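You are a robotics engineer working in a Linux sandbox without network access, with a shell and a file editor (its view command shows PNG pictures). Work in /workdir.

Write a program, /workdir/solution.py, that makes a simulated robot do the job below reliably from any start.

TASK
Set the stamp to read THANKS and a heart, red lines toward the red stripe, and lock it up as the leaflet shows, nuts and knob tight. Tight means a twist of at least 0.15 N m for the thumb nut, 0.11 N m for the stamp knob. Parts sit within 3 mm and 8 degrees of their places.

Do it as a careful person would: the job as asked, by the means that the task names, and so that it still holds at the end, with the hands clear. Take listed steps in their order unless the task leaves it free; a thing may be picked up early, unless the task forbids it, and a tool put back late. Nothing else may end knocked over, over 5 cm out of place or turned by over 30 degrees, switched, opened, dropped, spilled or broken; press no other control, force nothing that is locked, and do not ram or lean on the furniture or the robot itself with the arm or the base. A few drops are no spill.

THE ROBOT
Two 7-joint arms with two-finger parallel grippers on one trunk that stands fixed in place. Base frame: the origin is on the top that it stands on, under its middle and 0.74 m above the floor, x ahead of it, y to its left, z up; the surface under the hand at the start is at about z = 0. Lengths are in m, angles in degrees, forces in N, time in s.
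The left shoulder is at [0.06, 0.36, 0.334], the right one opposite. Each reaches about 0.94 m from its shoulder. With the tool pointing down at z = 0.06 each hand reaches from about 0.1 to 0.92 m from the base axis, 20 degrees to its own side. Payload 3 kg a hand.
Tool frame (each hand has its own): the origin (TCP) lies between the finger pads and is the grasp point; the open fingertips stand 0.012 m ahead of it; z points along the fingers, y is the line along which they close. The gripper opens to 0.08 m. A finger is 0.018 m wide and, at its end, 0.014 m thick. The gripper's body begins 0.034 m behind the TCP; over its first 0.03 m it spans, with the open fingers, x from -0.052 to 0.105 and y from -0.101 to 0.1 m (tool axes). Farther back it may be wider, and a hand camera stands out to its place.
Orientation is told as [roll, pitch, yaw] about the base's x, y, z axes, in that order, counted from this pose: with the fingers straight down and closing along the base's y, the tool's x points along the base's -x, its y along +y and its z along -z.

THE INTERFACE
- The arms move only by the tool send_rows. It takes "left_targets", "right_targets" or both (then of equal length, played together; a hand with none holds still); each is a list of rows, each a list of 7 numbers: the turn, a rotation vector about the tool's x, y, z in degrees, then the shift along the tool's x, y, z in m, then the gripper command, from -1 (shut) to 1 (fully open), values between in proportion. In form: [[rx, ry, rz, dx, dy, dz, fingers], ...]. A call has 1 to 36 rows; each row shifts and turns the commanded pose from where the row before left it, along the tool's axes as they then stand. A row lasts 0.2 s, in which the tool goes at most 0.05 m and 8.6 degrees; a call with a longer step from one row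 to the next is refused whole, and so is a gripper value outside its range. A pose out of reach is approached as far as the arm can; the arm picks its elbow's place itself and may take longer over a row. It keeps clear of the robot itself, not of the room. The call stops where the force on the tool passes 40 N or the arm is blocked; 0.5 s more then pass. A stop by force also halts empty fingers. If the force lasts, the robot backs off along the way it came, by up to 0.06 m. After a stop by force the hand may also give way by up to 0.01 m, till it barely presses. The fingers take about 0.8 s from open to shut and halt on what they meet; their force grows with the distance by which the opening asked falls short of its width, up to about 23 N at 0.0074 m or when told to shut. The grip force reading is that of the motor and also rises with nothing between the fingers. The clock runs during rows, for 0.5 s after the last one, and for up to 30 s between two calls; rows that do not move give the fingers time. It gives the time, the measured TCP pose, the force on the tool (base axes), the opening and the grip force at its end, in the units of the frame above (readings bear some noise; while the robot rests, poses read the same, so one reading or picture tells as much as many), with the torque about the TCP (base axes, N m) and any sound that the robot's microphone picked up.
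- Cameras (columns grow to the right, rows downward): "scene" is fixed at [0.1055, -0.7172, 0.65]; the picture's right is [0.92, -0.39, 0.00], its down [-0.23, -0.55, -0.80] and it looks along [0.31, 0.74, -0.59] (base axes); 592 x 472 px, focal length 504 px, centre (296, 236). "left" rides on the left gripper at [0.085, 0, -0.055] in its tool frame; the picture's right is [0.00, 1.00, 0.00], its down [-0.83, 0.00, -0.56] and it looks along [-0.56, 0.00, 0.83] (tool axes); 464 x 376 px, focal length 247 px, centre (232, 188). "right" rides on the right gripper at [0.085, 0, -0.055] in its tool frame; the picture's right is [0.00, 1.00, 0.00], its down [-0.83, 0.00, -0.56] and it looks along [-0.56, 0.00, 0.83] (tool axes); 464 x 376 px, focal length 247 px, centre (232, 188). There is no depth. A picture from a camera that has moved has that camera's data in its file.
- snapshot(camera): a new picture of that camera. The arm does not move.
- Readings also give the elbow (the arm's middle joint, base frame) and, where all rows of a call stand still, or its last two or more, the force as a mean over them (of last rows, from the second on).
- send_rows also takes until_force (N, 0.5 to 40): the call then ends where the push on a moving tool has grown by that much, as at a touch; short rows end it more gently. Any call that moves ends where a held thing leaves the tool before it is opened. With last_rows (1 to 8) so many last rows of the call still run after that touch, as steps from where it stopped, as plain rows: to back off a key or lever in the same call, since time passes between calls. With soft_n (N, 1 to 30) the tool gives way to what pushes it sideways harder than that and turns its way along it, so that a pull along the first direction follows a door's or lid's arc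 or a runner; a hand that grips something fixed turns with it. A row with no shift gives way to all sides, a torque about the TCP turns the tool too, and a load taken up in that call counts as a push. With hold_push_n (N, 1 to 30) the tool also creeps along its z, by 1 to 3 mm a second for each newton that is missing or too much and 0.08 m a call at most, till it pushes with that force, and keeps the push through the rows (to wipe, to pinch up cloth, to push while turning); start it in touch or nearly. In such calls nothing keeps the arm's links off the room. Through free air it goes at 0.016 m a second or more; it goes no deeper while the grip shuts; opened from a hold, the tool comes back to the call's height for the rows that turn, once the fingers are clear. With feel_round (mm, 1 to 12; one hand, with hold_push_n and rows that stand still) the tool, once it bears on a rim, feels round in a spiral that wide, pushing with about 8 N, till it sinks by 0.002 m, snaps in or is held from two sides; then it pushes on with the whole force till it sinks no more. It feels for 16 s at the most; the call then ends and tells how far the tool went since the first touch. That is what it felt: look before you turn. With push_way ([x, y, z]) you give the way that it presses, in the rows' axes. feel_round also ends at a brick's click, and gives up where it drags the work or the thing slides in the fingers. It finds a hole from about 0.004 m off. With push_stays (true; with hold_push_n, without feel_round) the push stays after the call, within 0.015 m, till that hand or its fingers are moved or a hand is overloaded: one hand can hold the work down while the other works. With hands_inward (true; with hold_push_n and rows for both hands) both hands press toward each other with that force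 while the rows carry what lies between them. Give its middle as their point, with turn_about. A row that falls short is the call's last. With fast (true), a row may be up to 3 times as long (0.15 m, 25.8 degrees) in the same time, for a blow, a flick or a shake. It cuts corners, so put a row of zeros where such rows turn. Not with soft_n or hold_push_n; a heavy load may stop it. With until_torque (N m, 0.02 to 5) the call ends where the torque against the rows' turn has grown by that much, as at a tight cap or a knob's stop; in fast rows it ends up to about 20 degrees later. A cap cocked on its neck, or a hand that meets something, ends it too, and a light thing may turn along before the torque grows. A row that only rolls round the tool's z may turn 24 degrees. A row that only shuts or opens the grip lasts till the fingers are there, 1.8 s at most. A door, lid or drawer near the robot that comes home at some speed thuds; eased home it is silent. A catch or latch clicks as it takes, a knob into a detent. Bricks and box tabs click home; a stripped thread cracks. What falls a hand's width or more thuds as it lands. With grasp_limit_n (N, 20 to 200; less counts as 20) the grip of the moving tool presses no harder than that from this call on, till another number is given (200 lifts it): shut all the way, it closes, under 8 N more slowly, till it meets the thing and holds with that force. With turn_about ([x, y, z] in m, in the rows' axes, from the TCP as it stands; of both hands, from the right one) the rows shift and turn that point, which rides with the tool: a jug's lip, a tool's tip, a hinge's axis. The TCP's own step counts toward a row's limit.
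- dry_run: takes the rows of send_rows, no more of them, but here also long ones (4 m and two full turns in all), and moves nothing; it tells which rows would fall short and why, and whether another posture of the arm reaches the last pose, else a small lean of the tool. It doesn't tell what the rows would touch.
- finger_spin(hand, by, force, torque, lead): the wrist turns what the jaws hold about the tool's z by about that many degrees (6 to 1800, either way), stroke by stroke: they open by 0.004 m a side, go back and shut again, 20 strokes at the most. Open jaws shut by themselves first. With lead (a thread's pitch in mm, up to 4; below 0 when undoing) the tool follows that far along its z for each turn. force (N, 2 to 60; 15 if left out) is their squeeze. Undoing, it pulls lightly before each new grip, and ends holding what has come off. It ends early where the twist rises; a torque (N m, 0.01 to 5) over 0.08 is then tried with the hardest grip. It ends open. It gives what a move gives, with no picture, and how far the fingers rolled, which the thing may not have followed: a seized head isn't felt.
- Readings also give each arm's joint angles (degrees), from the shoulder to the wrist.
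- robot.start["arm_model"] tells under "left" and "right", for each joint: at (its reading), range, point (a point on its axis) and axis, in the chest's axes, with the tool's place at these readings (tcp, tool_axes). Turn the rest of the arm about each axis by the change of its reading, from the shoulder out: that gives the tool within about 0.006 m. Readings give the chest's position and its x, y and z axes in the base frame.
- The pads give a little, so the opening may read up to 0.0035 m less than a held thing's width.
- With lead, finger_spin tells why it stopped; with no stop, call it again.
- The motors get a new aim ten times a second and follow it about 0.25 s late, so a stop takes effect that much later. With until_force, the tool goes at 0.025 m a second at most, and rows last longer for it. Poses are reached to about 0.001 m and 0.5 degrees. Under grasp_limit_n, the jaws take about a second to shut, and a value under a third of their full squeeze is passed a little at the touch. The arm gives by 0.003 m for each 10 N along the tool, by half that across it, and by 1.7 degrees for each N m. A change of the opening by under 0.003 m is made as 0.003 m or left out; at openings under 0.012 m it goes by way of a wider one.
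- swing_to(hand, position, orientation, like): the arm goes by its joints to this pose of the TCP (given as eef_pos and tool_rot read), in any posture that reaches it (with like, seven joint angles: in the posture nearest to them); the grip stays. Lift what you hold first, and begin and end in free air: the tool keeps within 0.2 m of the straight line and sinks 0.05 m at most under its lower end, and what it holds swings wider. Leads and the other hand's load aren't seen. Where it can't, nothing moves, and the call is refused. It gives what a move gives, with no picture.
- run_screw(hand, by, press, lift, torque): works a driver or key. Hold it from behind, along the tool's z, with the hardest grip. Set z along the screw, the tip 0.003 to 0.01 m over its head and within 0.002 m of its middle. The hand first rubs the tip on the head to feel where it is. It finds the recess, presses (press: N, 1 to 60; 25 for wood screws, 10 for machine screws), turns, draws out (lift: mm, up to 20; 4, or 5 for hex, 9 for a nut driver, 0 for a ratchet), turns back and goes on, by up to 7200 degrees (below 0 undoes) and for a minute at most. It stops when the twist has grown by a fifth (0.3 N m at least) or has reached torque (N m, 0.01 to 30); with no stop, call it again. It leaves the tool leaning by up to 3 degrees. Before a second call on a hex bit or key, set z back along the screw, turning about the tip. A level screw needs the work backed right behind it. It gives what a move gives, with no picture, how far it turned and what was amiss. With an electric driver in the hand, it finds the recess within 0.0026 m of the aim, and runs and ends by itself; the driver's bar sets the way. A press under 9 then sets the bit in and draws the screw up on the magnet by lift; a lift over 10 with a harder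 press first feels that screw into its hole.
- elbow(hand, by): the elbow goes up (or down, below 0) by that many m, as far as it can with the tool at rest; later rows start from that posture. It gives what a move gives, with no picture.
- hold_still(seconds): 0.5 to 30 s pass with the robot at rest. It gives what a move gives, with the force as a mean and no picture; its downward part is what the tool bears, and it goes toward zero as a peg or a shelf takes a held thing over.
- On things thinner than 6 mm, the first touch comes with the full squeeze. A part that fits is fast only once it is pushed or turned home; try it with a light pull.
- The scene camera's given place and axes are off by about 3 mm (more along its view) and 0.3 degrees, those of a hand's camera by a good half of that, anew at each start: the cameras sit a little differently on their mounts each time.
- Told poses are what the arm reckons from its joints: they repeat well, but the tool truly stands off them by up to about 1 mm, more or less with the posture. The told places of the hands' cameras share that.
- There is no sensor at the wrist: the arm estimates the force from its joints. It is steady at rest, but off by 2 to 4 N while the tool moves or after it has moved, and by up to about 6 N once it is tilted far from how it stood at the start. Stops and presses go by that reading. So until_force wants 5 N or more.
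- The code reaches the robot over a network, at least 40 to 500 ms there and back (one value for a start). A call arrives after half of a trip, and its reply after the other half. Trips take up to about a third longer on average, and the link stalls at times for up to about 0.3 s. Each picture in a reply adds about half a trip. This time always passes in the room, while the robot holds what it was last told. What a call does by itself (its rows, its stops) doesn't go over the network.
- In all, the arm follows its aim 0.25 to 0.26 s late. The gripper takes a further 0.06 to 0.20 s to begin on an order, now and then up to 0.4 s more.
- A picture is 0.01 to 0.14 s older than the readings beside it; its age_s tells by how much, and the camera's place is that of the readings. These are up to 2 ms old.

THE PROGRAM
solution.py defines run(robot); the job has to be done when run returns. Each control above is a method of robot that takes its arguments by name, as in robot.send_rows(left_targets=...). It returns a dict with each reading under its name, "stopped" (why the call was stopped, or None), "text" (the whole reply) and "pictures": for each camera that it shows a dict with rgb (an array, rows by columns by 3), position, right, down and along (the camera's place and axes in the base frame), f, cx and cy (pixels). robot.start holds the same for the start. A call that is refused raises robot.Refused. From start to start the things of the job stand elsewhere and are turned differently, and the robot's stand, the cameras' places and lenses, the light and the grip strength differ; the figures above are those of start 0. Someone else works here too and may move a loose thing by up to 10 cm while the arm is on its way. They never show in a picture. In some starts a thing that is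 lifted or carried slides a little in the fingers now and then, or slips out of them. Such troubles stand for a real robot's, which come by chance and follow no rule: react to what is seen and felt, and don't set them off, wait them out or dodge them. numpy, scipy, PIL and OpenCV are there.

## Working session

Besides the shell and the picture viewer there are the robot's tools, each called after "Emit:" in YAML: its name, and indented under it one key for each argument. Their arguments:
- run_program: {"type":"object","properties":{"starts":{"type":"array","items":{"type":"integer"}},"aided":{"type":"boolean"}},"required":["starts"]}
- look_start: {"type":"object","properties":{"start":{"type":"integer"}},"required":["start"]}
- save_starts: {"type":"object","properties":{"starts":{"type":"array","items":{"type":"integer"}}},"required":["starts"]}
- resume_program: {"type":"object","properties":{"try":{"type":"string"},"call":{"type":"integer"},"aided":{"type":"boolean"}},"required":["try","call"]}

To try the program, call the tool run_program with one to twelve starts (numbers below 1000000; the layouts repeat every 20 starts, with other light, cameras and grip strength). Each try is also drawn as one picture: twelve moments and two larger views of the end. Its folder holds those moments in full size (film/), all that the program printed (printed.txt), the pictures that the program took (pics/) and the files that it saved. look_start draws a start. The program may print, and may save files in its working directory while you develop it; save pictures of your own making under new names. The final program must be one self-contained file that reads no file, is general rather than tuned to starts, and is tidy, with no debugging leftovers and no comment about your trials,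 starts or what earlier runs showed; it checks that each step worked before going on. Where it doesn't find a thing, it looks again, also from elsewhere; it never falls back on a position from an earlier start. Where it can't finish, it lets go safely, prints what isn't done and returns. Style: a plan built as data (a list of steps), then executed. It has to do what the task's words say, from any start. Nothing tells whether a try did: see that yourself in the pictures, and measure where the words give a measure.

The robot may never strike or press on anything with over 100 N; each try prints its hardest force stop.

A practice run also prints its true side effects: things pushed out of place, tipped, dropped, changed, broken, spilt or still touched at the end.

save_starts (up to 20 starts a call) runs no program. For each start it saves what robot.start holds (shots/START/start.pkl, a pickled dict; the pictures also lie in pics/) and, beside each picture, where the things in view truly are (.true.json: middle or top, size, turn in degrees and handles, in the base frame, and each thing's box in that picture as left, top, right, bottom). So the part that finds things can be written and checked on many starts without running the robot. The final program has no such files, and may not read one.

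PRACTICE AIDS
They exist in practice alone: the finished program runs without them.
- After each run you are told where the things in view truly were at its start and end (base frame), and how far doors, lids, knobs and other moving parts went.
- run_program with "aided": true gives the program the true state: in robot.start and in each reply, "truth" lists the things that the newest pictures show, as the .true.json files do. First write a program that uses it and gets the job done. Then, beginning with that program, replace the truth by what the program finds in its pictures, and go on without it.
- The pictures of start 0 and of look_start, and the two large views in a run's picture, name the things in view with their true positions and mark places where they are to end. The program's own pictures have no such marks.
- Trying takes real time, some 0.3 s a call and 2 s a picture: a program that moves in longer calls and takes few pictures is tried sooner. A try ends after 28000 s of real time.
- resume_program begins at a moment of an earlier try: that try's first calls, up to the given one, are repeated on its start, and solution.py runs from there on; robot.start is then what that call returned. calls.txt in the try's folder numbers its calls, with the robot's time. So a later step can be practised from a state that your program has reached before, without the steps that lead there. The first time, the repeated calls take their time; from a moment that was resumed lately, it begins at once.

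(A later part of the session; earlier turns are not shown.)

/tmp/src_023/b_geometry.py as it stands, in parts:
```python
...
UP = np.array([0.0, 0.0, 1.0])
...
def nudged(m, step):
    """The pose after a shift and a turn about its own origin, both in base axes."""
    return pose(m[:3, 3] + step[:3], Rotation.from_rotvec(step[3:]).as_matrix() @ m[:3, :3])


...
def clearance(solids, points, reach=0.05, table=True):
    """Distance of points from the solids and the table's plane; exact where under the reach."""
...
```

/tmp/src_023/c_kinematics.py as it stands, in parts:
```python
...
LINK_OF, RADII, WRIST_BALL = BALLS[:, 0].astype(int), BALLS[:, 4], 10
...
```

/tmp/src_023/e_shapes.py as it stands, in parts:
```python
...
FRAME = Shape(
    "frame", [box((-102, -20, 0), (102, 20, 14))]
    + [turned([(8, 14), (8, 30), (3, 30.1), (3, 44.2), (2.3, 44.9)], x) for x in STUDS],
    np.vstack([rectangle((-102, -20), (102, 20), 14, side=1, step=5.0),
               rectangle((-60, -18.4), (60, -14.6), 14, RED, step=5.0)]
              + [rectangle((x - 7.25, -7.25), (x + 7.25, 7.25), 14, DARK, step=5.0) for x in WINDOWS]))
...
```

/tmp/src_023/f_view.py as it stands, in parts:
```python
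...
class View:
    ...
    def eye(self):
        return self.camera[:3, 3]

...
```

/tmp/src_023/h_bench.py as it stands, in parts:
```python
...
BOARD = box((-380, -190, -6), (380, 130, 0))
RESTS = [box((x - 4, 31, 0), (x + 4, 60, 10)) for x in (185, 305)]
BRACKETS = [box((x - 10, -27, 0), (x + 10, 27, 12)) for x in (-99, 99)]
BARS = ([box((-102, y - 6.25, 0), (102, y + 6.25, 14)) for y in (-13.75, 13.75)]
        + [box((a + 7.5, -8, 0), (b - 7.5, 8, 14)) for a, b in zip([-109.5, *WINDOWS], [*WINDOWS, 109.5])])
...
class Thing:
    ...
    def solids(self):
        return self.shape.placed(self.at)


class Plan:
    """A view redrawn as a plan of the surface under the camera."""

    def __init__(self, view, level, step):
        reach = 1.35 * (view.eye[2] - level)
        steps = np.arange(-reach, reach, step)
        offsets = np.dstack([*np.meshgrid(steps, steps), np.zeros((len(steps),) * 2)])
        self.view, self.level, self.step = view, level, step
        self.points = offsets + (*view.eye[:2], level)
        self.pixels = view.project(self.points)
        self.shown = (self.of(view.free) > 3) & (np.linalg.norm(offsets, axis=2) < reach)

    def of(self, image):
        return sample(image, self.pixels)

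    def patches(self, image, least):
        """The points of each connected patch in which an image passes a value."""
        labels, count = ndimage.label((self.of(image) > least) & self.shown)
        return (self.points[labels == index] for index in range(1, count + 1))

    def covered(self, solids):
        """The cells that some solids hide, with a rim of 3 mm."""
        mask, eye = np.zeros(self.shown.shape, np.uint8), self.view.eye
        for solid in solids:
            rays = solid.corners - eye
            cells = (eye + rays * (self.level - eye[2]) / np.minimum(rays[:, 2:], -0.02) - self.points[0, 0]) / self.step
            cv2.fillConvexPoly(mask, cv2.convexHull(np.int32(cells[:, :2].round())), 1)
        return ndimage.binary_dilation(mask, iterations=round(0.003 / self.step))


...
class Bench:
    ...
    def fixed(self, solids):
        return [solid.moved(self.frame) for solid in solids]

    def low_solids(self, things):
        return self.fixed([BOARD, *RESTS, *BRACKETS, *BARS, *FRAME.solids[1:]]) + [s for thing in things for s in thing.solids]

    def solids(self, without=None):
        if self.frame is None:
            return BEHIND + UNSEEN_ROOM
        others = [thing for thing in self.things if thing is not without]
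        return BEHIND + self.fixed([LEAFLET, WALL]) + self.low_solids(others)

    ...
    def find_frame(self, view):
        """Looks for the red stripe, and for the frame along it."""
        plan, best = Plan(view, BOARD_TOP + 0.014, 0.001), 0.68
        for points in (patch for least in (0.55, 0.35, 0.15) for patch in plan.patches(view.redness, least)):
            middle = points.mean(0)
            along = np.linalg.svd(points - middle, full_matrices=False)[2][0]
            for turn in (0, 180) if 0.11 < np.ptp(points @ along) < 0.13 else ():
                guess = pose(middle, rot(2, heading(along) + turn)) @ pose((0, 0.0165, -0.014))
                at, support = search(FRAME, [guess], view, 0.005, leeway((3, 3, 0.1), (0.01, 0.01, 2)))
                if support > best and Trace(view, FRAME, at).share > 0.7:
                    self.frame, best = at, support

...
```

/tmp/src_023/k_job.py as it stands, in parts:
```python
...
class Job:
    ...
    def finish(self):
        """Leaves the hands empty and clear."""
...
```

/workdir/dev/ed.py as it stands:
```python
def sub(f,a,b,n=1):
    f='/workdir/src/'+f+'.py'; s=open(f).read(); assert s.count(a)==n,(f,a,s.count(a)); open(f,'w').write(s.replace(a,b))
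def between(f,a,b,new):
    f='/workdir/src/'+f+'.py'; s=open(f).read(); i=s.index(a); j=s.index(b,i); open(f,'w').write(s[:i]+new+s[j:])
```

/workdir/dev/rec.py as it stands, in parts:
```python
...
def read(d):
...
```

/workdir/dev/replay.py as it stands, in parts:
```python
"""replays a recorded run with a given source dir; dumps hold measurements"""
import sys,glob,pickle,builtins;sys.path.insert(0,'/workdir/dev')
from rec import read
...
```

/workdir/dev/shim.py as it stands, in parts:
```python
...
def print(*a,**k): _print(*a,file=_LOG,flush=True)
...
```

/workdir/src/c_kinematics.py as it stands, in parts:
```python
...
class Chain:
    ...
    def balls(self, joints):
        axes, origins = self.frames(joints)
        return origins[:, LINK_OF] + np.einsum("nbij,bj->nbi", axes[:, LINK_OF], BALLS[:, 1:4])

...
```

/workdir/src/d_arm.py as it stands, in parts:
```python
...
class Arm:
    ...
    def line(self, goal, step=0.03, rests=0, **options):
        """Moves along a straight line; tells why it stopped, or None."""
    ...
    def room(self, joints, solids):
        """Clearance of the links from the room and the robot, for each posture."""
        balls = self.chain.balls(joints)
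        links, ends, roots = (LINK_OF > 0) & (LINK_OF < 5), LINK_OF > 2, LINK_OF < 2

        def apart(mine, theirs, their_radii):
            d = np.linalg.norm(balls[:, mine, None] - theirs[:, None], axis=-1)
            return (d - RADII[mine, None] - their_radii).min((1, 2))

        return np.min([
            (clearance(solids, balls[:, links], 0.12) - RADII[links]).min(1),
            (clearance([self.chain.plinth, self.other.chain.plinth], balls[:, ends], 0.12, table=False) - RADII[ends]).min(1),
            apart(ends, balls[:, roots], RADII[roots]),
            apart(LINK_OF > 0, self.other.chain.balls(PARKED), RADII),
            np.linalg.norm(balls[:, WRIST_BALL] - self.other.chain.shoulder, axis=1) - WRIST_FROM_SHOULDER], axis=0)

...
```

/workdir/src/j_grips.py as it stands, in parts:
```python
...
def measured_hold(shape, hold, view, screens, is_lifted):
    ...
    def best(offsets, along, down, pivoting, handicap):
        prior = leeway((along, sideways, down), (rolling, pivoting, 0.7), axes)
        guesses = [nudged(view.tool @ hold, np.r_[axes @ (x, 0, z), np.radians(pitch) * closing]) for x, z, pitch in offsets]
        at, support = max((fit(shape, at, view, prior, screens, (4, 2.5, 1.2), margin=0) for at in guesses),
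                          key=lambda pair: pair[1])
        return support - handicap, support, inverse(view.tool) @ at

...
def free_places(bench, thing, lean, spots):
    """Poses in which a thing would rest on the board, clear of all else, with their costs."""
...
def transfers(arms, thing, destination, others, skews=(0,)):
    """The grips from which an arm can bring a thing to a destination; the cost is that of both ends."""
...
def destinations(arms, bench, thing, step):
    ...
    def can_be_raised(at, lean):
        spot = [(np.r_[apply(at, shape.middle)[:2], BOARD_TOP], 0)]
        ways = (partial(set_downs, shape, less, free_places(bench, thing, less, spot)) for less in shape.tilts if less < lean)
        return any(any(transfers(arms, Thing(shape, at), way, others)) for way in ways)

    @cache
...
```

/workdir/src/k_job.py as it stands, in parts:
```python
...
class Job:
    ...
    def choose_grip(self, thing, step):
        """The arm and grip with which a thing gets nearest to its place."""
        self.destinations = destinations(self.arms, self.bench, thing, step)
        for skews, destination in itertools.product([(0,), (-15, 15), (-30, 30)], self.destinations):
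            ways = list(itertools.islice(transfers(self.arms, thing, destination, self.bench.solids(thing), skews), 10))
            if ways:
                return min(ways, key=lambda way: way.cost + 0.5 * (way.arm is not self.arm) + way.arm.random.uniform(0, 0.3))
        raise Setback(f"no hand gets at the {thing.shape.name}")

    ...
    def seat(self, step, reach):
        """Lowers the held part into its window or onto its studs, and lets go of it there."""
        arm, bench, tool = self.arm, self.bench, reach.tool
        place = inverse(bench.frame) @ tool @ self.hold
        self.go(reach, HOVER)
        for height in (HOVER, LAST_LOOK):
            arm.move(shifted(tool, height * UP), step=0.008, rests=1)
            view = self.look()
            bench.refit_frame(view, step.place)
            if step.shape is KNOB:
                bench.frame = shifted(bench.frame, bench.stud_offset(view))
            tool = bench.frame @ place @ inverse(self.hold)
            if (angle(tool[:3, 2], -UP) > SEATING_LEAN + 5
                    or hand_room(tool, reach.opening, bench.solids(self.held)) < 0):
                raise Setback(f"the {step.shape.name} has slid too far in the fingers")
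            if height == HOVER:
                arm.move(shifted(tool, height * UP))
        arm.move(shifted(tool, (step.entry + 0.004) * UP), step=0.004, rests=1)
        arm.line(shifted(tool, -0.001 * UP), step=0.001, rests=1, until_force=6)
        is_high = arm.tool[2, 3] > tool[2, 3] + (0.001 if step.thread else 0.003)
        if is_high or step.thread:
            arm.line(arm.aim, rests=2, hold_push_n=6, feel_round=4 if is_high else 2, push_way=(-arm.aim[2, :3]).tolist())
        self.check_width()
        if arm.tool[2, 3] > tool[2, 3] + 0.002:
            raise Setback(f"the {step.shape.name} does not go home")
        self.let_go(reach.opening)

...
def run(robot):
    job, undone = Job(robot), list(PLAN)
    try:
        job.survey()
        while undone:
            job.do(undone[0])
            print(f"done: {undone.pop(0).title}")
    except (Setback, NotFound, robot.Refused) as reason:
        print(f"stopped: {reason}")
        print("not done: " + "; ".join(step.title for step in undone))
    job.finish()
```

```bash
cd /workdir; cat > /tmp/e2.py <<'E'
import sys;sys.path.insert(0,'/workdir/dev')
from ed import *
sub('d_arm','''            (clearance([self.chain.plinth, self.other.chain.plinth], balls[:, ends], 0.12, table=False) - RADII[ends]).min(1),
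''','''            (clearance(plinths, balls[:, ends], 0.12, table=False) - RADII[ends]).min(1),
''')
sub('d_arm','''        balls = self.chain.balls(joints)
        links,''','''        balls, plinths = self.chain.balls(joints), [self.chain.plinth, self.other.chain.plinth]
        links,''')
sub('h_bench','''            cells = (eye + rays * (self.level - eye[2]) / np.minimum(rays[:, 2:], -0.02) - self.points[0, 0]) / self.step
''','''            shadow = eye + rays * (self.level - eye[2]) / np.minimum(rays[:, 2:], -0.02)
            cells = (shadow - self.points[0, 0]) / self.step
''')
sub('h_bench','''        return self.fixed([BOARD, *RESTS, *BRACKETS, *BARS, *FRAME.solids[1:]]) + [s for thing in things for s in thing.solids]
''','''        fixtures = self.fixed([BOARD, *RESTS, *BRACKETS, *BARS, *FRAME.solids[1:]])
        return fixtures + [solid for thing in things for solid in thing.solids]
''')
sub('h_bench','class Plan:','class TopView:')
sub('h_bench','"""A view redrawn as a plan of the surface under the camera."""','"""A view redrawn as the surface under the camera looks from straight above."""')
import re
f='/workdir/src/h_bench.py'; s=open(f).read()
s=s.replace('Plan(view','TopView(view'); s=re.sub(r'\bplan\b','top',s); open(f,'w').write(s)
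sub('j_grips','''        guesses = [nudged(view.tool @ hold, np.r_[axes @ (x, 0, z), np.radians(pitch) * closing]) for x, z, pitch in offsets]
''','''        guesses = [nudged(view.tool @ hold, np.r_[axes @ (x, 0, z), np.radians(pitch) * closing])
                   for x, z, pitch in offsets]
''')
sub('j_grips','''        ways = (partial(set_downs, shape, less, free_places(bench, thing, less, spot)) for less in shape.tilts if less < lean)
''','''        ways = (partial(set_downs, shape, less, free_places(bench, thing, less, spot))
                for less in shape.tilts if less < lean)
''')
sub('k_job','''            ways = list(itertools.islice(transfers(self.arms, thing, destination, self.bench.solids(thing), skews), 10))
            if ways:
                return min(ways, key=lambda way: way.cost + 0.5 * (way.arm is not self.arm) + way.arm.random.uniform(0, 0.3))
''','''            ways = transfers(self.arms, thing, destination, self.bench.solids(thing), skews)
            best = min(itertools.islice(ways, 10), default=None,
                       key=lambda way: way.cost + 0.5 * (way.arm is not self.arm) + way.arm.random.uniform(0, 0.3))
            if best:
                return best
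''')
sub('k_job','''            arm.line(arm.aim, rests=2, hold_push_n=6, feel_round=4 if is_high else 2, push_way=(-arm.aim[2, :3]).tolist())
''','''            down = (-UP @ arm.aim[:3, :3]).tolist()
            arm.line(arm.aim, rests=2, hold_push_n=6, feel_round=4 if is_high else 2, push_way=down)
''')
sub('k_job','''        print("not done: " + "; ".join(step.title for step in undone))
    job.finish()''','''        print("not done: " + "; ".join(step.title for step in undone))
    finally:
        job.finish()''')
E
python3 /tmp/e2.py; awk 'length>120{print FILENAME":"FNR": "$0}' src/*.py; grep -n '\btop\b' src/h_bench.py | cut -c1-140; grep -n 'Plan\b' dev/x_log.py; python3 dev/build.py dev/x_log.py; rm -rf /tmp/src_029; cp -r src /tmp/src_029; cat dev/replay.py | head -30; OMP_NUM_THREADS=1 timeout 500 python3 dev/replay.py /tmp/src_029 runs/028_start116 | tail -3
```

```text
140:        top, best = TopView(view, BOARD_TOP + 0.014, 0.001), 0.68
141:        for points in (patch for least in (0.55, 0.35, 0.15) for patch in top.patches(view.redness, least)):
211:        top = TopView(view, 0.015, 0.0015)
212:        nearest = ndimage.distance_transform_edt(~top.shown, return_distances=False, return_indices=True)
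213:        colours = top.of(np.dstack([view.lightness, 2 * view.redness, 2 * view.blueness]))[tuple(nearest)]
216:        bare_frame = top.covered(self.fixed(FRAME.solids)) & (colours[..., 2] > -0.36)
217:        unknown = top.shown & ~top.covered(known) & ~bare_frame
220:        return top.points[peaks][np.argsort(-oddness[peaks])]
"""replays a recorded run with a given source dir; dumps hold measurements"""
import sys,glob,pickle,builtins;sys.path.insert(0,'/workdir/dev')
from rec import read
src,d=sys.argv[1:3]
exec(''.join(open(f).read() for f in sorted(glob.glob(src+'/*.py'))))
class End(BaseException): pass
class Replay:
    class Refused(Exception): pass
    def __init__(s,d): s.start,s.calls=read(d); s.n=0
    def __getattr__(s,name):
        def f(**k):
            if s.n>=len(s.calls): raise End
            n,kk,r=s.calls[s.n]; s.n+=1
            if n!=name: print('diverged at',s.n); raise End
            if isinstance(r,str): raise s.Refused(r)
            s.last=r; return r
        return f
R=Replay(d); out=[]; _mh=measured_hold
def measured_hold(shape,hold,view,screens,is_lifted):
    h,s=_mh(shape,hold,view,screens,is_lifted)
    p=[p for p in R.last['pictures'].values()][0]
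    T=[t for t in R.last.get('truth',[]) if shape.name in t['name'] and 'frame' not in t['name']]
    t=min(T,key=lambda t:np.linalg.norm(t['centre']-view.tool[:3,3]),default=None)
    out.append(dict(d=d,n=R.n,shape=shape.name,hold=hold,pic=p,tool=view.tool,mount=inverse(view.tool)@view.camera,width=view.opening,screens=[(x.at,x.half,x.profile) for x in screens],lifted=is_lifted,old=h,t=t))
    return h,s
try: run(R)
except End: pass
pickle.dump(out,open('/tmp/holds_'+d.split('/')[-1]+'.pkl','wb')); print(d,len(out),R.n,len(R.calls))
done: tighten the right thumb nut
done: tighten the knob
runs/028_start116 47 335 335
```

Emit:
run_program:
  starts: [49,60,61,62,63,64,65,66,67,68,69,70]
  aided: true

```text
start 49: the program ran to its end; ended at 1740 s after 619 calls; force stops 0; side effects: none; picture: runs/029_start49/film.png
truly, at the start (base frame, m): letter k block middle [0.368, 0.518, 0.009], turned 33.0 degrees; heart block middle [0.333, 0.528, 0.009], turned 130.0 degrees; letter a block middle [0.461, 0.426, 0.021], turned 47.0 degrees; letter s block middle [0.454, 0.5, 0.015], turned -144.0 degrees; letter t block middle [0.477, 0.176, 0.021], turned -77.0 degrees; letter n block middle [0.258, 0.163, 0.021], turned 51.0 degrees; letter h block middle [0.27, 0.037, 0.021], turned -11.0 degrees; locking plate middle [0.323, -0.126, 0.014], turned -4.0 degrees; thumb nut middle [0.328, 0.005, 0.013], turned -118.0 degrees; thumb nut middle [0.377, -0.275, 0.01], turned -53.0 degrees; stamp knob middle [0.507, -0.208, 0.021], turned -137.0 degrees; letter r block middle [0.318, 0.415, 0.021], turned 0.0 degrees; letter e block middle [0.458, 0.291, 0.021], turned -90.0 degrees; stamp leaflet middle [0.643, 0.11, 0.133], turned -90.0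 degrees; teal stitched napkin middle [0.336, 0.702, 0.001], its own corners [[0.468, 0.58, 0.001], [0.459, 0.824, 0.002], [0.213, 0.818, 0.001], [0.221, 0.574, 0.003]], 100% lying open; stamp frame middle [0.403, 0.11, 0.029], turned -90.0 degrees
truly, at the end (base frame, m): letter k block middle [0.404, 0.088, 0.021], turned -90.0 degrees; heart block middle [0.404, 0.045, 0.021], turned -90.0 degrees; letter a block middle [0.403, 0.13, 0.021], turned -90.0 degrees; letter s block middle [0.404, 0.067, 0.021], turned -90.0 degrees; letter t block middle [0.404, 0.172, 0.021], turned -90.0 degrees; letter h block middle [0.404, 0.151, 0.021], turned -90.0 degrees; locking plate middle [0.403, 0.108, 0.044], turned -90.0 degrees; thumb nut middle [0.403, 0.197, 0.049], turned -170.0 degrees; thumb nut middle [0.403, 0.021, 0.049], turned -2.0 degrees; stamp knob middle [0.403, 0.108, 0.066], turned 68.0 degrees; teal stitched napkin middle [0.336, 0.702, 0.001], its own corners [[0.468, 0.58, 0.001], [0.459, 0.824, 0.002], [0.213, 0.818, 0.001], [0.221, 0.574, 0.003]], 100% lying open; letter r block middle [0.318, 0.415, 0.021], turned 0.0 degrees

start 60: the program ran to its end; ended at 1074 s after 339 calls; force stops 0; side effects: none; picture: runs/029_start60/film.png
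truly, at the start (base frame, m): letter k block middle [0.409, 0.352, 0.021], turned -124.0 degrees; heart block middle [0.293, 0.149, 0.021], turned 91.0 degrees; letter a block middle [0.244, 0.28, 0.021], turned -72.0 degrees; letter s block middle [0.287, 0.031, 0.021], turned 21.0 degrees; letter t block middle [0.491, 0.211, 0.021], turned 7.0 degrees; letter n block middle [0.322, 0.367, 0.021], turned -148.0 degrees; letter h block middle [0.393, 0.267, 0.021], turned 133.0 degrees; locking plate middle [0.422, -0.222, 0.021], turned -117.0 degrees; thumb nut middle [0.353, -0.09, 0.013], turned 102.0 degrees; thumb nut middle [0.501, -0.27, 0.013], turned 41.0 degrees; stamp knob middle [0.327, -0.352, 0.021], turned -38.0 degrees; stamp leaflet middle [0.643, 0.01, 0.133], turned -90.0 degrees; letter e block middle [0.458, 0.191, 0.021], turned -90.0 degrees; letter r block middle [0.318, 0.315, 0.021], turned 0.0 degrees; stamp frame middle [0.403, 0.01, 0.029], turned -90.0 degrees; teal stitched napkin middle [0.336, 0.602, 0.001], its own corners [[0.468, 0.48, 0.001], [0.459, 0.724, 0.002], [0.213, 0.718, 0.001], [0.221, 0.474, 0.003]], 100% lying open
truly, at the end (base frame, m): letter k block middle [0.403, -0.011, 0.021], turned -90.0 degrees; heart block middle [0.402, -0.053, 0.021], turned -90.0 degrees; letter a block middle [0.402, 0.031, 0.021], turned -90.0 degrees; letter s block middle [0.402, -0.032, 0.021], turned -90.0 degrees; letter t block middle [0.402, 0.073, 0.021], turned -90.0 degrees; letter n block middle [0.402, 0.01, 0.021], turned -90.0 degrees; letter h block middle [0.402, 0.052, 0.021], turned -90.0 degrees; locking plate middle [0.402, 0.01, 0.044], turned -90.0 degrees; thumb nut middle [0.402, 0.098, 0.049], turned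 81.0 degrees; thumb nut middle [0.403, -0.078, 0.049], turned 22.0 degrees; stamp knob middle [0.402, 0.01, 0.066], turned 94.0 degrees; teal stitched napkin middle [0.336, 0.602, 0.001], its own corners [[0.468, 0.48, 0.001], [0.459, 0.724, 0.002], [0.213, 0.718, 0.001], [0.221, 0.474, 0.003]], 100% lying open; letter r block middle [0.318, 0.315, 0.021], turned 0.0 degrees

start 61: the program ran to its end; ended at 1118 s after 378 calls; force stops 0; side effects: none; picture: runs/029_start61/film.png
truly, at the start (base frame, m): letter k block middle [0.288, 0.146, 0.021], turned -100.0 degrees; heart block middle [0.26, 0.02, 0.021], turned 122.0 degrees; letter a block middle [0.328, 0.404, 0.015], turned -180.0 degrees; letter s block middle [0.192, -0.013, 0.021], turned -11.0 degrees; letter t block middle [0.313, 0.235, 0.021], turned 60.0 degrees; letter n block middle [0.297, 0.024, 0.021], turned 18.0 degrees; letter h block middle [0.183, 0.05, 0.021], turned -63.0 degrees; locking plate middle [0.372, -0.225, 0.02], turned -89.0 degrees; thumb nut middle [0.447, -0.248, 0.013], turned -129.0 degrees; thumb nut middle [0.299, -0.189, 0.013], turned -179.0 degrees; stamp knob middle [0.312, -0.313, 0.021], turned 132.0 degrees; stamp leaflet middle [0.593, 0.01, 0.133], turned -90.0 degrees; letter e block middle [0.408, 0.191, 0.021], turned -90.0 degrees; letter r block middle [0.268, 0.315, 0.021], turned 0.0 degrees
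truly, at the end (base frame, m): letter k block middle [0.352, -0.01, 0.021], turned -90.0 degrees; heart block middle [0.352, -0.052, 0.021], turned -90.0 degrees; letter a block middle [0.352, 0.032, 0.021], turned -90.0 degrees; letter s block middle [0.352, -0.031, 0.021], turned -90.0 degrees; letter t block middle [0.352, 0.074, 0.021], turned -90.0 degrees; letter n block middle [0.352, 0.011, 0.021], turned -90.0 degrees; letter h block middle [0.352, 0.053, 0.021], turned -90.0 degrees; locking plate middle [0.353, 0.011, 0.044], turned -90.0 degrees; thumb nut middle [0.352, -0.077, 0.049], turned -155.0 degrees; thumb nut middle [0.352, 0.099, 0.049], turned 162.0 degrees; stamp knob middle [0.353, 0.011, 0.066], turned 116.0 degrees; teal stitched napkin middle [0.286, 0.602, 0.001], its own corners [[0.418, 0.48, 0.001], [0.409, 0.724, 0.002], [0.163, 0.718, 0.001], [0.171, 0.474, 0.003]], 100% lying open

start 62: the program ran to its end; ended at 1107 s after 346 calls; force stops 0; side effects: none; picture: runs/029_start62/film.png
truly, at the start (base frame, m): letter k block middle [0.33, 0.317, 0.021], turned -47.0 degrees; heart block middle [0.3, 0.072, 0.021], turned 146.0 degrees; letter a block middle [0.247, -0.001, 0.021], turned -106.0 degrees; letter s block middle [0.28, -0.094, 0.021], turned -133.0 degrees; letter t block middle [0.441, -0.01, 0.021], turned 131.0 degrees; letter n block middle [0.385, 0.276, 0.021], turned 7.0 degrees; letter h block middle [0.199, 0.199, 0.021], turned 69.0 degrees; locking plate middle [0.295, -0.282, 0.014], turned 14.0 degrees; thumb nut middle [0.291, -0.17, 0.013], turned 108.0 degrees; thumb nut middle [0.481, -0.339, 0.013], turned -65.0 degrees; stamp knob middle [0.26, -0.439, 0.015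], turned -133.0 degrees; stamp leaflet middle [0.602, -0.04, 0.133], turned -90.0 degrees; letter e block middle [0.408, 0.141, 0.021], turned -90.0 degrees; stamp frame middle [0.353, -0.04, 0.029], turned -90.0 degrees; stamp parts board middle [0.323, -0.04, 0.008], turned -90.0 degrees; letter r block middle [0.268, 0.265, 0.021], turned 0.0 degrees
truly, at the end (base frame, m): letter k block middle [0.352, -0.06, 0.021], turned -90.0 degrees; heart block middle [0.352, -0.102, 0.021], turned -90.0 degrees; letter a block middle [0.353, -0.018, 0.021], turned -90.0 degrees; letter s block middle [0.352, -0.081, 0.021], turned -90.0 degrees; letter t block middle [0.353, 0.024, 0.021], turned -91.0 degrees; letter n block middle [0.353, -0.039, 0.021], turned -90.0 degrees; letter h block middle [0.353, 0.003, 0.021], turned -90.0 degrees; locking plate middle [0.352, -0.04, 0.044], turned -90.0 degrees; thumb nut middle [0.353, 0.049, 0.049], turned 85.0 degrees; thumb nut middle [0.352, -0.127, 0.049], turned -119.0 degrees; stamp knob middle [0.352, -0.04, 0.066], turned 117.0 degrees; teal stitched napkin middle [0.286, 0.552, 0.001], its own corners [[0.418, 0.43, 0.001], [0.409, 0.674, 0.002], [0.162, 0.668, 0.001], [0.171, 0.424, 0.003]], 100% lying open

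start 63: the program ran to its end; ended at 1225 s after 359 calls; force stops 0; side effects: none; picture: runs/029_start63/film.png
truly, at the start (base frame, m): letter k block middle [0.172, 0.142, 0.021], turned 4.0 degrees; heart block middle [0.302, 0.243, 0.021], turned -107.0 degrees; letter a block middle [0.201, 0.073, 0.021], turned 176.0 degrees; letter s block middle [0.256, 0.056, 0.021], turned 119.0 degrees; letter t block middle [0.407, -0.045, 0.021], turned 71.0 degrees; letter n block middle [0.323, 0.186, 0.021], turned 131.0 degrees; letter h block middle [0.248, 0.114, 0.021], turned -38.0 degrees; locking plate middle [0.377, -0.294, 0.02], turned -112.0 degrees; thumb nut middle [0.332, -0.434, 0.007], turned -148.0 degrees; thumb nut middle [0.292, -0.171, 0.013], turned 39.0 degrees; stamp knob middle [0.281, -0.343, 0.021], turned -151.0 degrees; stamp leaflet middle [0.593, -0.04, 0.133], turned -90.0 degrees; letter e block middle [0.408, 0.141, 0.021], turned -90.0 degrees; stamp frame middle [0.353, -0.04, 0.029], turned -90.0 degrees; stamp parts board middle [0.323, -0.04, 0.008], turned -90.0 degrees
truly, at the end (base frame, m): letter k block middle [0.352, -0.06, 0.021], turned -90.0 degrees; heart block middle [0.352, -0.102, 0.021], turned -90.0 degrees; letter a block middle [0.352, -0.018, 0.021], turned -90.0 degrees; letter s block middle [0.352, -0.081, 0.021], turned -91.0 degrees; letter t block middle [0.353, 0.024, 0.021], turned -90.0 degrees; letter n block middle [0.352, -0.039, 0.021], turned -90.0 degrees; letter h block middle [0.353, 0.003, 0.021], turned -90.0 degrees; locking plate middle [0.352, -0.039, 0.044], turned -90.0 degrees; thumb nut middle [0.352, -0.127, 0.049], turned -169.0 degrees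; thumb nut middle [0.353, 0.049, 0.049], turned 26.0 degrees; stamp knob middle [0.352, -0.039, 0.066], turned 108.0 degrees; teal stitched napkin middle [0.286, 0.552, 0.001], its own corners [[0.418, 0.43, 0.001], [0.409, 0.674, 0.002], [0.162, 0.668, 0.001], [0.171, 0.424, 0.003]], 100% lying open

start 64: the program ran to its end; ended at 1126 s after 379 calls; force stops 0; side effects: none; picture: runs/029_start64/film.png
truly, at the start (base frame, m): letter k block middle [0.412, 0.338, 0.021], turned -75.0 degrees; heart block middle [0.212, 0.219, 0.021], turned -142.0 degrees; letter a block middle [0.289, 0.339, 0.021], turned -38.0 degrees; letter s block middle [0.294, 0.083, 0.021], turned 24.0 degrees; letter t block middle [0.461, -0.028, 0.021], turned -152.0 degrees; letter n block middle [0.198, 0.035, 0.021], turned -98.0 degrees; letter h block middle [0.172, -0.025, 0.021], turned 80.0 degrees; locking plate middle [0.428, -0.338, 0.022], turned 34.0 degrees; thumb nut middle [0.278, -0.225, 0.013], turned -90.0 degrees; thumb nut middle [0.298, -0.294, 0.013], turned -12.0 degrees; stamp knob middle [0.278, -0.355, 0.028], turned -90.0 degrees; letter e block middle [0.408, 0.141, 0.021], turned -90.0 degrees; stamp leaflet middle [0.593, -0.04, 0.133], turned -90.0 degrees; letter r block middle [0.268, 0.265, 0.021], turned 0.0 degrees; stamp frame middle [0.353, -0.04, 0.029], turned -90.0 degrees; stamp parts board middle [0.323, -0.04, 0.008], turned -90.0 degrees
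truly, at the end (base frame, m): letter k block middle [0.353, -0.06, 0.021], turned -90.0 degrees; heart block middle [0.352, -0.103, 0.021], turned -90.0 degrees; letter a block middle [0.353, -0.018, 0.021], turned -90.0 degrees; letter s block middle [0.353, -0.081, 0.021], turned -90.0 degrees; letter t block middle [0.353, 0.024, 0.021], turned -90.0 degrees; letter n block middle [0.353, -0.039, 0.021], turned -90.0 degrees; letter h block middle [0.353, 0.003, 0.021], turned -90.0 degrees; locking plate middle [0.353, -0.039, 0.044], turned 90.0 degrees; thumb nut middle [0.353, 0.049, 0.049], turned -106.0 degrees; thumb nut middle [0.352, -0.127, 0.049], turned -35.0 degrees; stamp knob middle [0.353, -0.039, 0.066], turned 169.0 degrees; teal stitched napkin middle [0.286, 0.552, 0.001], its own corners [[0.418, 0.43, 0.001], [0.409, 0.674, 0.002], [0.163, 0.668, 0.001], [0.171, 0.424, 0.003]], 100% lying open

start 65: the program ran to its end; ended at 1245 s after 359 calls; force stops 0; side effects: none; picture: runs/029_start65/film.png
truly, at the start (base frame, m): letter k block middle [0.25, 0.315, 0.021], turned -178.0 degrees; heart block middle [0.426, 0.343, 0.021], turned -17.0 degrees; letter a block middle [0.333, 0.255, 0.021], turned 62.0 degrees; letter s block middle [0.251, 0.036, 0.021], turned 145.0 degrees; letter t block middle [0.436, 0.231, 0.021], turned 5.0 degrees; letter n block middle [0.34, -0.012, 0.021], turned 0.0 degrees; letter h block middle [0.254, 0.22, 0.021], turned 103.0 degrees; locking plate middle [0.33, -0.15, 0.014], turned 1.0 degrees; thumb nut middle [0.382, -0.283, 0.013], turned 10.0 degrees; thumb nut middle [0.539, -0.249, 0.011], turned -86.0 degrees; stamp knob middle [0.343, -0.078, 0.021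], turned 137.0 degrees; stamp leaflet middle [0.643, 0.01, 0.133], turned -90.0 degrees; stamp frame middle [0.403, 0.01, 0.029], turned -90.0 degrees; stamp parts board middle [0.373, 0.01, 0.008], turned -90.0 degrees; letter r block middle [0.318, 0.315, 0.021], turned 0.0 degrees; letter e block middle [0.458, 0.191, 0.021], turned -90.0 degrees
truly, at the end (base frame, m): letter k block middle [0.403, -0.01, 0.021], turned -90.0 degrees; heart block middle [0.403, -0.052, 0.021], turned -90.0 degrees; letter a block middle [0.403, 0.032, 0.021], turned -90.0 degrees; letter s block middle [0.402, -0.031, 0.021], turned -89.0 degrees; letter t block middle [0.403, 0.074, 0.021], turned -90.0 degrees; letter n block middle [0.403, 0.011, 0.021], turned -90.0 degrees; letter h block middle [0.402, 0.053, 0.021], turned -90.0 degrees; locking plate middle [0.402, 0.011, 0.044], turned -90.0 degrees; thumb nut middle [0.402, -0.077, 0.049], turned -13.0 degrees; thumb nut middle [0.403, 0.099, 0.049], turned -86.0 degrees; stamp knob middle [0.402, 0.011, 0.066], turned -159.0 degrees; teal stitched napkin middle [0.336, 0.602, 0.001], its own corners [[0.468, 0.48, 0.001], [0.459, 0.724, 0.002], [0.212, 0.718, 0.001], [0.221, 0.474, 0.003]], 100% lying open; letter r block middle [0.318, 0.315, 0.021], turned 0.0 degrees

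start 66: the program ran to its end; ended at 1226 s after 430 calls; force stops 0; side effects: none; picture: runs/029_start66/film.png
truly, at the start (base frame, m): letter k block middle [0.191, 0.083, 0.021], turned -87.0 degrees; heart block middle [0.371, 0.193, 0.021], turned 29.0 degrees; letter a block middle [0.29, 0.122, 0.021], turned -74.0 degrees; letter s block middle [0.21, -0.066, 0.021], turned 176.0 degrees; letter t block middle [0.422, 0.009, 0.021], turned -149.0 degrees; letter n block middle [0.197, 0.199, 0.021], turned 81.0 degrees; letter h block middle [0.301, 0.371, 0.015], turned -61.0 degrees; locking plate middle [0.429, -0.374, 0.014], turned -110.0 degrees; thumb nut middle [0.315, -0.302, 0.013], turned -2.0 degrees; thumb nut middle [0.275, -0.243, 0.013], turned -38.0 degrees; stamp knob middle [0.329, -0.37, 0.021], turned -118.0 degrees; letter e block middle [0.408, 0.141, 0.021], turned -90.0 degrees; letter r block middle [0.268, 0.265, 0.021], turned 0.0 degrees; stamp leaflet middle [0.593, -0.04, 0.133], turned -90.0 degrees; stamp frame middle [0.353, -0.04, 0.029], turned -90.0 degrees; stamp parts board middle [0.323, -0.04, 0.008], turned -90.0 degrees
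truly, at the end (base frame, m): letter k block middle [0.353, -0.061, 0.021], turned -90.0 degrees; heart block middle [0.353, -0.103, 0.021], turned -90.0 degrees; letter a block middle [0.353, -0.019, 0.021], turned -89.0 degrees; letter s block middle [0.353, -0.082, 0.021], turned -90.0 degrees; letter t block middle [0.352, 0.024, 0.021], turned -90.0 degrees; letter n block middle [0.353, -0.04, 0.021], turned -90.0 degrees; letter h block middle [0.352, 0.003, 0.021], turned -90.0 degrees; locking plate middle [0.352, -0.039, 0.044], turned -90.0 degrees; thumb nut middle [0.352, -0.128, 0.049], turned -18.0 degrees; thumb nut middle [0.353, 0.048, 0.049], turned -56.0 degrees; stamp knob middle [0.352, -0.039, 0.066], turned 160.0 degrees; teal stitched napkin middle [0.286, 0.552, 0.001], its own corners [[0.418, 0.43, 0.001], [0.409, 0.674, 0.002], [0.163, 0.668, 0.001], [0.171, 0.424, 0.003]], 100% lying open

start 67: the program ran to its end; ended at 1069 s after 355 calls; force stops 0; side effects: none; picture: runs/029_start67/film.png
truly, at the start (base frame, m): letter k block middle [0.357, 0.338, 0.021], turned 106.0 degrees; heart block middle [0.314, 0.279, 0.021], turned 158.0 degrees; letter a block middle [0.269, 0.124, 0.021], turned -133.0 degrees; letter s block middle [0.192, -0.043, 0.021], turned -6.0 degrees; letter t block middle [0.446, 0.152, 0.021], turned 157.0 degrees; letter n block middle [0.244, 0.082, 0.021], turned -66.0 degrees; letter h block middle [0.303, -0.016, 0.021], turned 69.0 degrees; locking plate middle [0.398, -0.235, 0.024], turned -90.0 degrees; thumb nut middle [0.35, -0.355, 0.013], turned 136.0 degrees; thumb nut middle [0.307, -0.32, 0.013], turned -86.0 degrees; stamp knob middle [0.341, -0.237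, 0.021], turned -87.0 degrees; stamp leaflet middle [0.593, 0.01, 0.133], turned -90.0 degrees; letter e block middle [0.408, 0.191, 0.021], turned -90.0 degrees; stamp frame middle [0.353, 0.01, 0.029], turned -90.0 degrees; stamp parts board middle [0.323, 0.01, 0.008], turned -90.0 degrees; letter r block middle [0.268, 0.315, 0.021], turned 0.0 degrees
truly, at the end (base frame, m): letter k block middle [0.353, -0.01, 0.021], turned -91.0 degrees; heart block middle [0.353, -0.052, 0.021], turned -90.0 degrees; letter a block middle [0.353, 0.032, 0.021], turned -90.0 degrees; letter s block middle [0.353, -0.031, 0.021], turned -90.0 degrees; letter t block middle [0.353, 0.075, 0.021], turned -90.0 degrees; letter n block middle [0.353, 0.011, 0.021], turned -90.0 degrees; letter h block middle [0.353, 0.053, 0.021], turned -90.0 degrees; locking plate middle [0.352, 0.011, 0.044], turned -90.0 degrees; thumb nut middle [0.352, -0.077, 0.049], turned 115.0 degrees; thumb nut middle [0.353, 0.099, 0.049], turned -107.0 degrees; stamp knob middle [0.352, 0.011, 0.066], turned 61.0 degrees; teal stitched napkin middle [0.286, 0.602, 0.001], its own corners [[0.418, 0.48, 0.001], [0.409, 0.724, 0.002], [0.162, 0.718, 0.001], [0.171, 0.474, 0.003]], 100% lying open

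start 68: the program ran to its end; ended at 1270 s after 417 calls; force stops 0; side effects: none; picture: runs/029_start68/film.png
truly, at the start (base frame, m): letter k block middle [0.271, 0.277, 0.021], turned -46.0 degrees; heart block middle [0.237, 0.346, 0.021], turned -96.0 degrees; letter a block middle [0.245, 0.417, 0.021], turned -100.0 degrees; letter s block middle [0.219, 0.105, 0.021], turned 74.0 degrees; letter t block middle [0.472, 0.212, 0.021], turned -76.0 degrees; letter n block middle [0.281, 0.314, 0.021], turned 0.0 degrees; letter h block middle [0.253, 0.194, 0.021], turned 134.0 degrees; locking plate middle [0.405, -0.279, 0.012], turned -179.0 degrees; thumb nut middle [0.49, -0.125, 0.013], turned 20.0 degrees; thumb nut middle [0.398, -0.209, 0.013], turned 144.0 degrees; stamp knob middle [0.501, -0.18, 0.021], turned 130.0 degrees; stamp leaflet middle [0.643, 0.11, 0.133], turned -90.0 degrees; stamp frame middle [0.403, 0.11, 0.029], turned -90.0 degrees; stamp parts board middle [0.373, 0.11, 0.008], turned -90.0 degrees; letter e block middle [0.458, 0.291, 0.021], turned -90.0 degrees; letter r block middle [0.318, 0.415, 0.021], turned 0.0 degrees
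truly, at the end (base frame, m): letter k block middle [0.403, 0.088, 0.021], turned -90.0 degrees; heart block middle [0.403, 0.046, 0.021], turned -90.0 degrees; letter a block middle [0.403, 0.13, 0.021], turned -90.0 degrees; letter s block middle [0.403, 0.067, 0.021], turned -91.0 degrees; letter t block middle [0.403, 0.172, 0.021], turned -90.0 degrees; letter h block middle [0.403, 0.151, 0.021], turned -90.0 degrees; locking plate middle [0.403, 0.109, 0.044], turned 89.0 degrees; thumb nut middle [0.404, 0.197, 0.049], turned 0.0 degrees; thumb nut middle [0.402, 0.021, 0.049], turned 123.0 degrees; stamp knob middle [0.403, 0.109, 0.066], turned 114.0 degrees; teal stitched napkin middle [0.336, 0.702, 0.001], its own corners [[0.468, 0.58, 0.001], [0.459, 0.824, 0.002], [0.212, 0.818, 0.001], [0.221, 0.574, 0.003]], 100% lying open; letter r block middle [0.318, 0.415, 0.021], turned 0.0 degrees

start 69: the program ran to its end; ended at 1272 s after 428 calls; force stops 0; side effects: none; picture: runs/029_start69/film.png
truly, at the start (base frame, m): letter k block middle [0.368, 0.518, 0.009], turned 33.0 degrees; heart block middle [0.333, 0.529, 0.009], turned 130.0 degrees; letter a block middle [0.461, 0.426, 0.021], turned 47.0 degrees; letter s block middle [0.454, 0.5, 0.015], turned -144.0 degrees; letter t block middle [0.477, 0.176, 0.021], turned -77.0 degrees; letter n block middle [0.258, 0.163, 0.021], turned 51.0 degrees; letter h block middle [0.27, 0.037, 0.021], turned -11.0 degrees; locking plate middle [0.323, -0.126, 0.014], turned -4.0 degrees; thumb nut middle [0.328, 0.005, 0.013], turned -118.0 degrees; thumb nut middle [0.377, -0.275, 0.01], turned -53.0 degrees; stamp knob middle [0.507, -0.208, 0.021], turned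 -137.0 degrees; stamp leaflet middle [0.643, 0.11, 0.133], turned -90.0 degrees; letter r block middle [0.318, 0.415, 0.021], turned 0.0 degrees; letter e block middle [0.458, 0.291, 0.021], turned -90.0 degrees; stamp frame middle [0.403, 0.11, 0.029], turned -90.0 degrees; stamp parts board middle [0.373, 0.11, 0.008], turned -90.0 degrees
truly, at the end (base frame, m): letter k block middle [0.402, 0.088, 0.021], turned -90.0 degrees; heart block middle [0.403, 0.046, 0.021], turned -90.0 degrees; letter a block middle [0.402, 0.13, 0.021], turned -90.0 degrees; letter s block middle [0.403, 0.067, 0.021], turned -90.0 degrees; letter t block middle [0.402, 0.173, 0.021], turned -90.0 degrees; letter n block middle [0.402, 0.109, 0.021], turned -90.0 degrees; letter h block middle [0.402, 0.151, 0.021], turned -90.0 degrees; locking plate middle [0.403, 0.109, 0.044], turned -90.0 degrees; thumb nut middle [0.403, 0.197, 0.049], turned 137.0 degrees; thumb nut middle [0.403, 0.021, 0.049], turned 3.0 degrees; stamp knob middle [0.403, 0.109, 0.066], turned 70.0 degrees; teal stitched napkin middle [0.336, 0.702, 0.001], its own corners [[0.468, 0.58, 0.001], [0.459, 0.824, 0.002], [0.212, 0.818, 0.001], [0.221, 0.574, 0.003]], 100% lying open; letter r block middle [0.318, 0.415, 0.021], turned 0.0 degrees

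start 70: the program ran to its end; ended at 1295 s after 414 calls; force stops 0; side effects: none; picture: runs/029_start70/film.png
truly, at the start (base frame, m): letter k block middle [0.378, 0.271, 0.021], turned 70.0 degrees; heart block middle [0.331, 0.17, 0.021], turned 63.0 degrees; letter a block middle [0.283, 0.241, 0.021], turned -60.0 degrees; letter s block middle [0.308, 0.12, 0.021], turned 146.0 degrees; letter t block middle [0.5, 0.04, 0.021], turned 160.0 degrees; letter n block middle [0.276, 0.301, 0.021], turned 10.0 degrees; letter h block middle [0.385, 0.382, 0.021], turned 162.0 degrees; locking plate middle [0.448, -0.235, 0.024], turned -90.0 degrees; thumb nut middle [0.325, -0.158, 0.013], turned -119.0 degrees; thumb nut middle [0.422, -0.368, 0.013], turned 7.0 degrees; stamp knob middle [0.358, -0.228, 0.021], turned 67.0 degrees; stamp leaflet middle [0.644, 0.025, 0.133], turned -90.0 degrees; letter e block middle [0.458, 0.191, 0.021], turned -90.0 degrees; letter r block middle [0.318, 0.315, 0.021], turned 0.0 degrees; stamp frame middle [0.403, 0.01, 0.029], turned -90.0 degrees; stamp parts board middle [0.373, 0.01, 0.008], turned -90.0 degrees
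truly, at the end (base frame, m): letter k block middle [0.403, -0.011, 0.021], turned -90.0 degrees; heart block middle [0.402, -0.053, 0.021], turned -90.0 degrees; letter a block middle [0.403, 0.031, 0.021], turned -90.0 degrees; letter s block middle [0.402, -0.032, 0.021], turned -90.0 degrees; letter t block middle [0.403, 0.073, 0.021], turned -90.0 degrees; letter n block middle [0.403, 0.01, 0.021], turned -90.0 degrees; letter h block middle [0.403, 0.052, 0.021], turned -90.0 degrees; locking plate middle [0.403, 0.01, 0.044], turned -90.0 degrees; thumb nut middle [0.404, 0.098, 0.049], turned -137.0 degrees; thumb nut middle [0.402, -0.078, 0.049], turned -17.0 degrees; stamp knob middle [0.403, 0.01, 0.066], turned 63.0 degrees; teal stitched napkin middle [0.336, 0.602, 0.001], its own corners [[0.468, 0.48, 0.001], [0.459, 0.724, 0.002], [0.212, 0.718, 0.001], [0.221, 0.474, 0.003]], 100% lying open; letter r block middle [0.318, 0.315, 0.021], turned 0.0 degrees
```

```bash
cd /workdir; python3 dev/dig.py runs/029_start* | grep -v -E ': [LR][0-9]+( feel2 s s( s)?)?$' | grep -v 'real time' | grep -v -E 'knob: [LR][0-9]+ set_down (REF )?[LR]0 feel2 s s s$' | cut -c1-520
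```

```text
== runs/029_start49
#76 t151 A block: L0 !#90 the left arm did not arrive: stopped (left hand) L50 !#101 the block is no longer where it was L35 set_down REF !#122 the left arm did not arrive: stopped (left hand) L55 [#158 s0.84 -5,-0,4 0d] put_back R35 [#198 s0.77 -2,-0,1 0d] set_down L30 [#223 s0.53 -2,-0,1 0d] set_down REF R0
#283 t631 K block: L0 set_down L30 [#315 s0.67 -3,0,2 0d] set_down REF L50 set_down REF R0
#373 t808 S block: L0 feel4
#399 t864 heart block: L50 set_down REF R0
#445 t950 lay the plat: L0 feel4 !#468 the plate does not go home feel4
#545 t1444 knob: R0 set_down R35 set_down R0 feel2 s s s
== runs/029_start60
#201 t393 lay the plat: R0 [#210 s0.91 -2,-0,0 1d]
#285 t829 knob: L30 [#296 s0.75 1,0,2 1d] set_down L0 feel2 s s s
== runs/029_start61
#81 t165 A block: R10 set_down R0
#221 t406 lay the plat: L10 set_down L0
#324 t874 knob: L15 set_down REF L10 feel2 s s s
== runs/029_start62
#200 t392 lay the plat: L0 [#211 s0.85 -2,0,0 1d]
#289 t853 knob: R45 [#301 s0.76 -2,0,2 0d] set_down REF L0 feel2 s s s
== runs/029_start63
#82 t196 A block: R0 [#96 s0.63 0,-0,2 0d]
#129 t297 K block: R0 [#140 s0.48 0,0,0 0d] feel4
#256 t700 right thumb : L20 set_down L0 feel2 s s s
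#306 t955 knob: L35 set_down REF !#321 the left arm did not arrive: stopped (left hand) L0 [#339 s0.80 -0,-0,-2 3d] feel2 s s s
== runs/029_start64
#32 t72 T block: L20 set_down L0
#97 t197 A block: R10 feel4
#126 t248 N block: R0 [#140 s0.68 0,0,2 0d]
#149 t285 K block: R0 [#158 s0.70 -2,-0,0 0d]
#195 t365 heart block: R0 set_down R0 feel4
#238 t438 lay the plat: R10 [#250 s0.50 -2,1,-0 2d] [#252 s0.46 -0,0,-0 2d] set_down [#256 s0.44 -0,-0,-0 0d] R0
#344 t895 knob: L10 feel4 s s s
== runs/029_start65
#29 t79 T block: L0 !#50 the left hand did not arrive: stopped in row 4 (
#104 t243 N block: R0 [#118 s0.65 0,-0,2 0d]
#223 t495 left thumb n: L20 set_down [#236 s0.91 -1,0,2 0d] L0 feel2 s s s
== runs/029_start66
#130 t243 K block: R0 !#140 the fingers missed the block L35 set_down REF R50 set_down R0
== runs/029_start67
#200 t357 lay the plat: L0 feel4
#256 t600 right thumb : L0 feel4 s s s
#286 t801 knob: L30 set_down L0 !#318 the left arm did not arrive: stopped (left hand) L0 feel2 s s s
== runs/029_start68
#77 t164 A block: L40 set_down R0
#125 t274 N block: R10 set_down R0
#214 t453 heart block: R30 set_down R10
#256 t524 lay the plat: L0 set_down L0 feel4
#301 t612 left thumb n: R0 feel4 s s s
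== runs/029_start69
#126 t240 K block: L0 set_down L50 set_down REF R0
#220 t434 heart block: L50 set_down REF R0
#353 t972 knob: R5 set_down R35 set_down R0 feel2 s s s
== runs/029_start70
#52 t129 H block: L0 REF REF REF REF REF !#71 the left arm finds no clear way L0 REF REF REF REF REF !#89 the left arm finds no clear way L10 set_down L0
#235 t484 heart block: R0 [#249 s0.70 -0,0,2 0d]
#258 t531 lay the plat: R0 !#269 the right hand did not arrive: stopped in row 8  R0
#359 t1027 knob: L20 [#370 s0.72 -2,-0,1 1d] set_down REF L0 feel2 s s s
```

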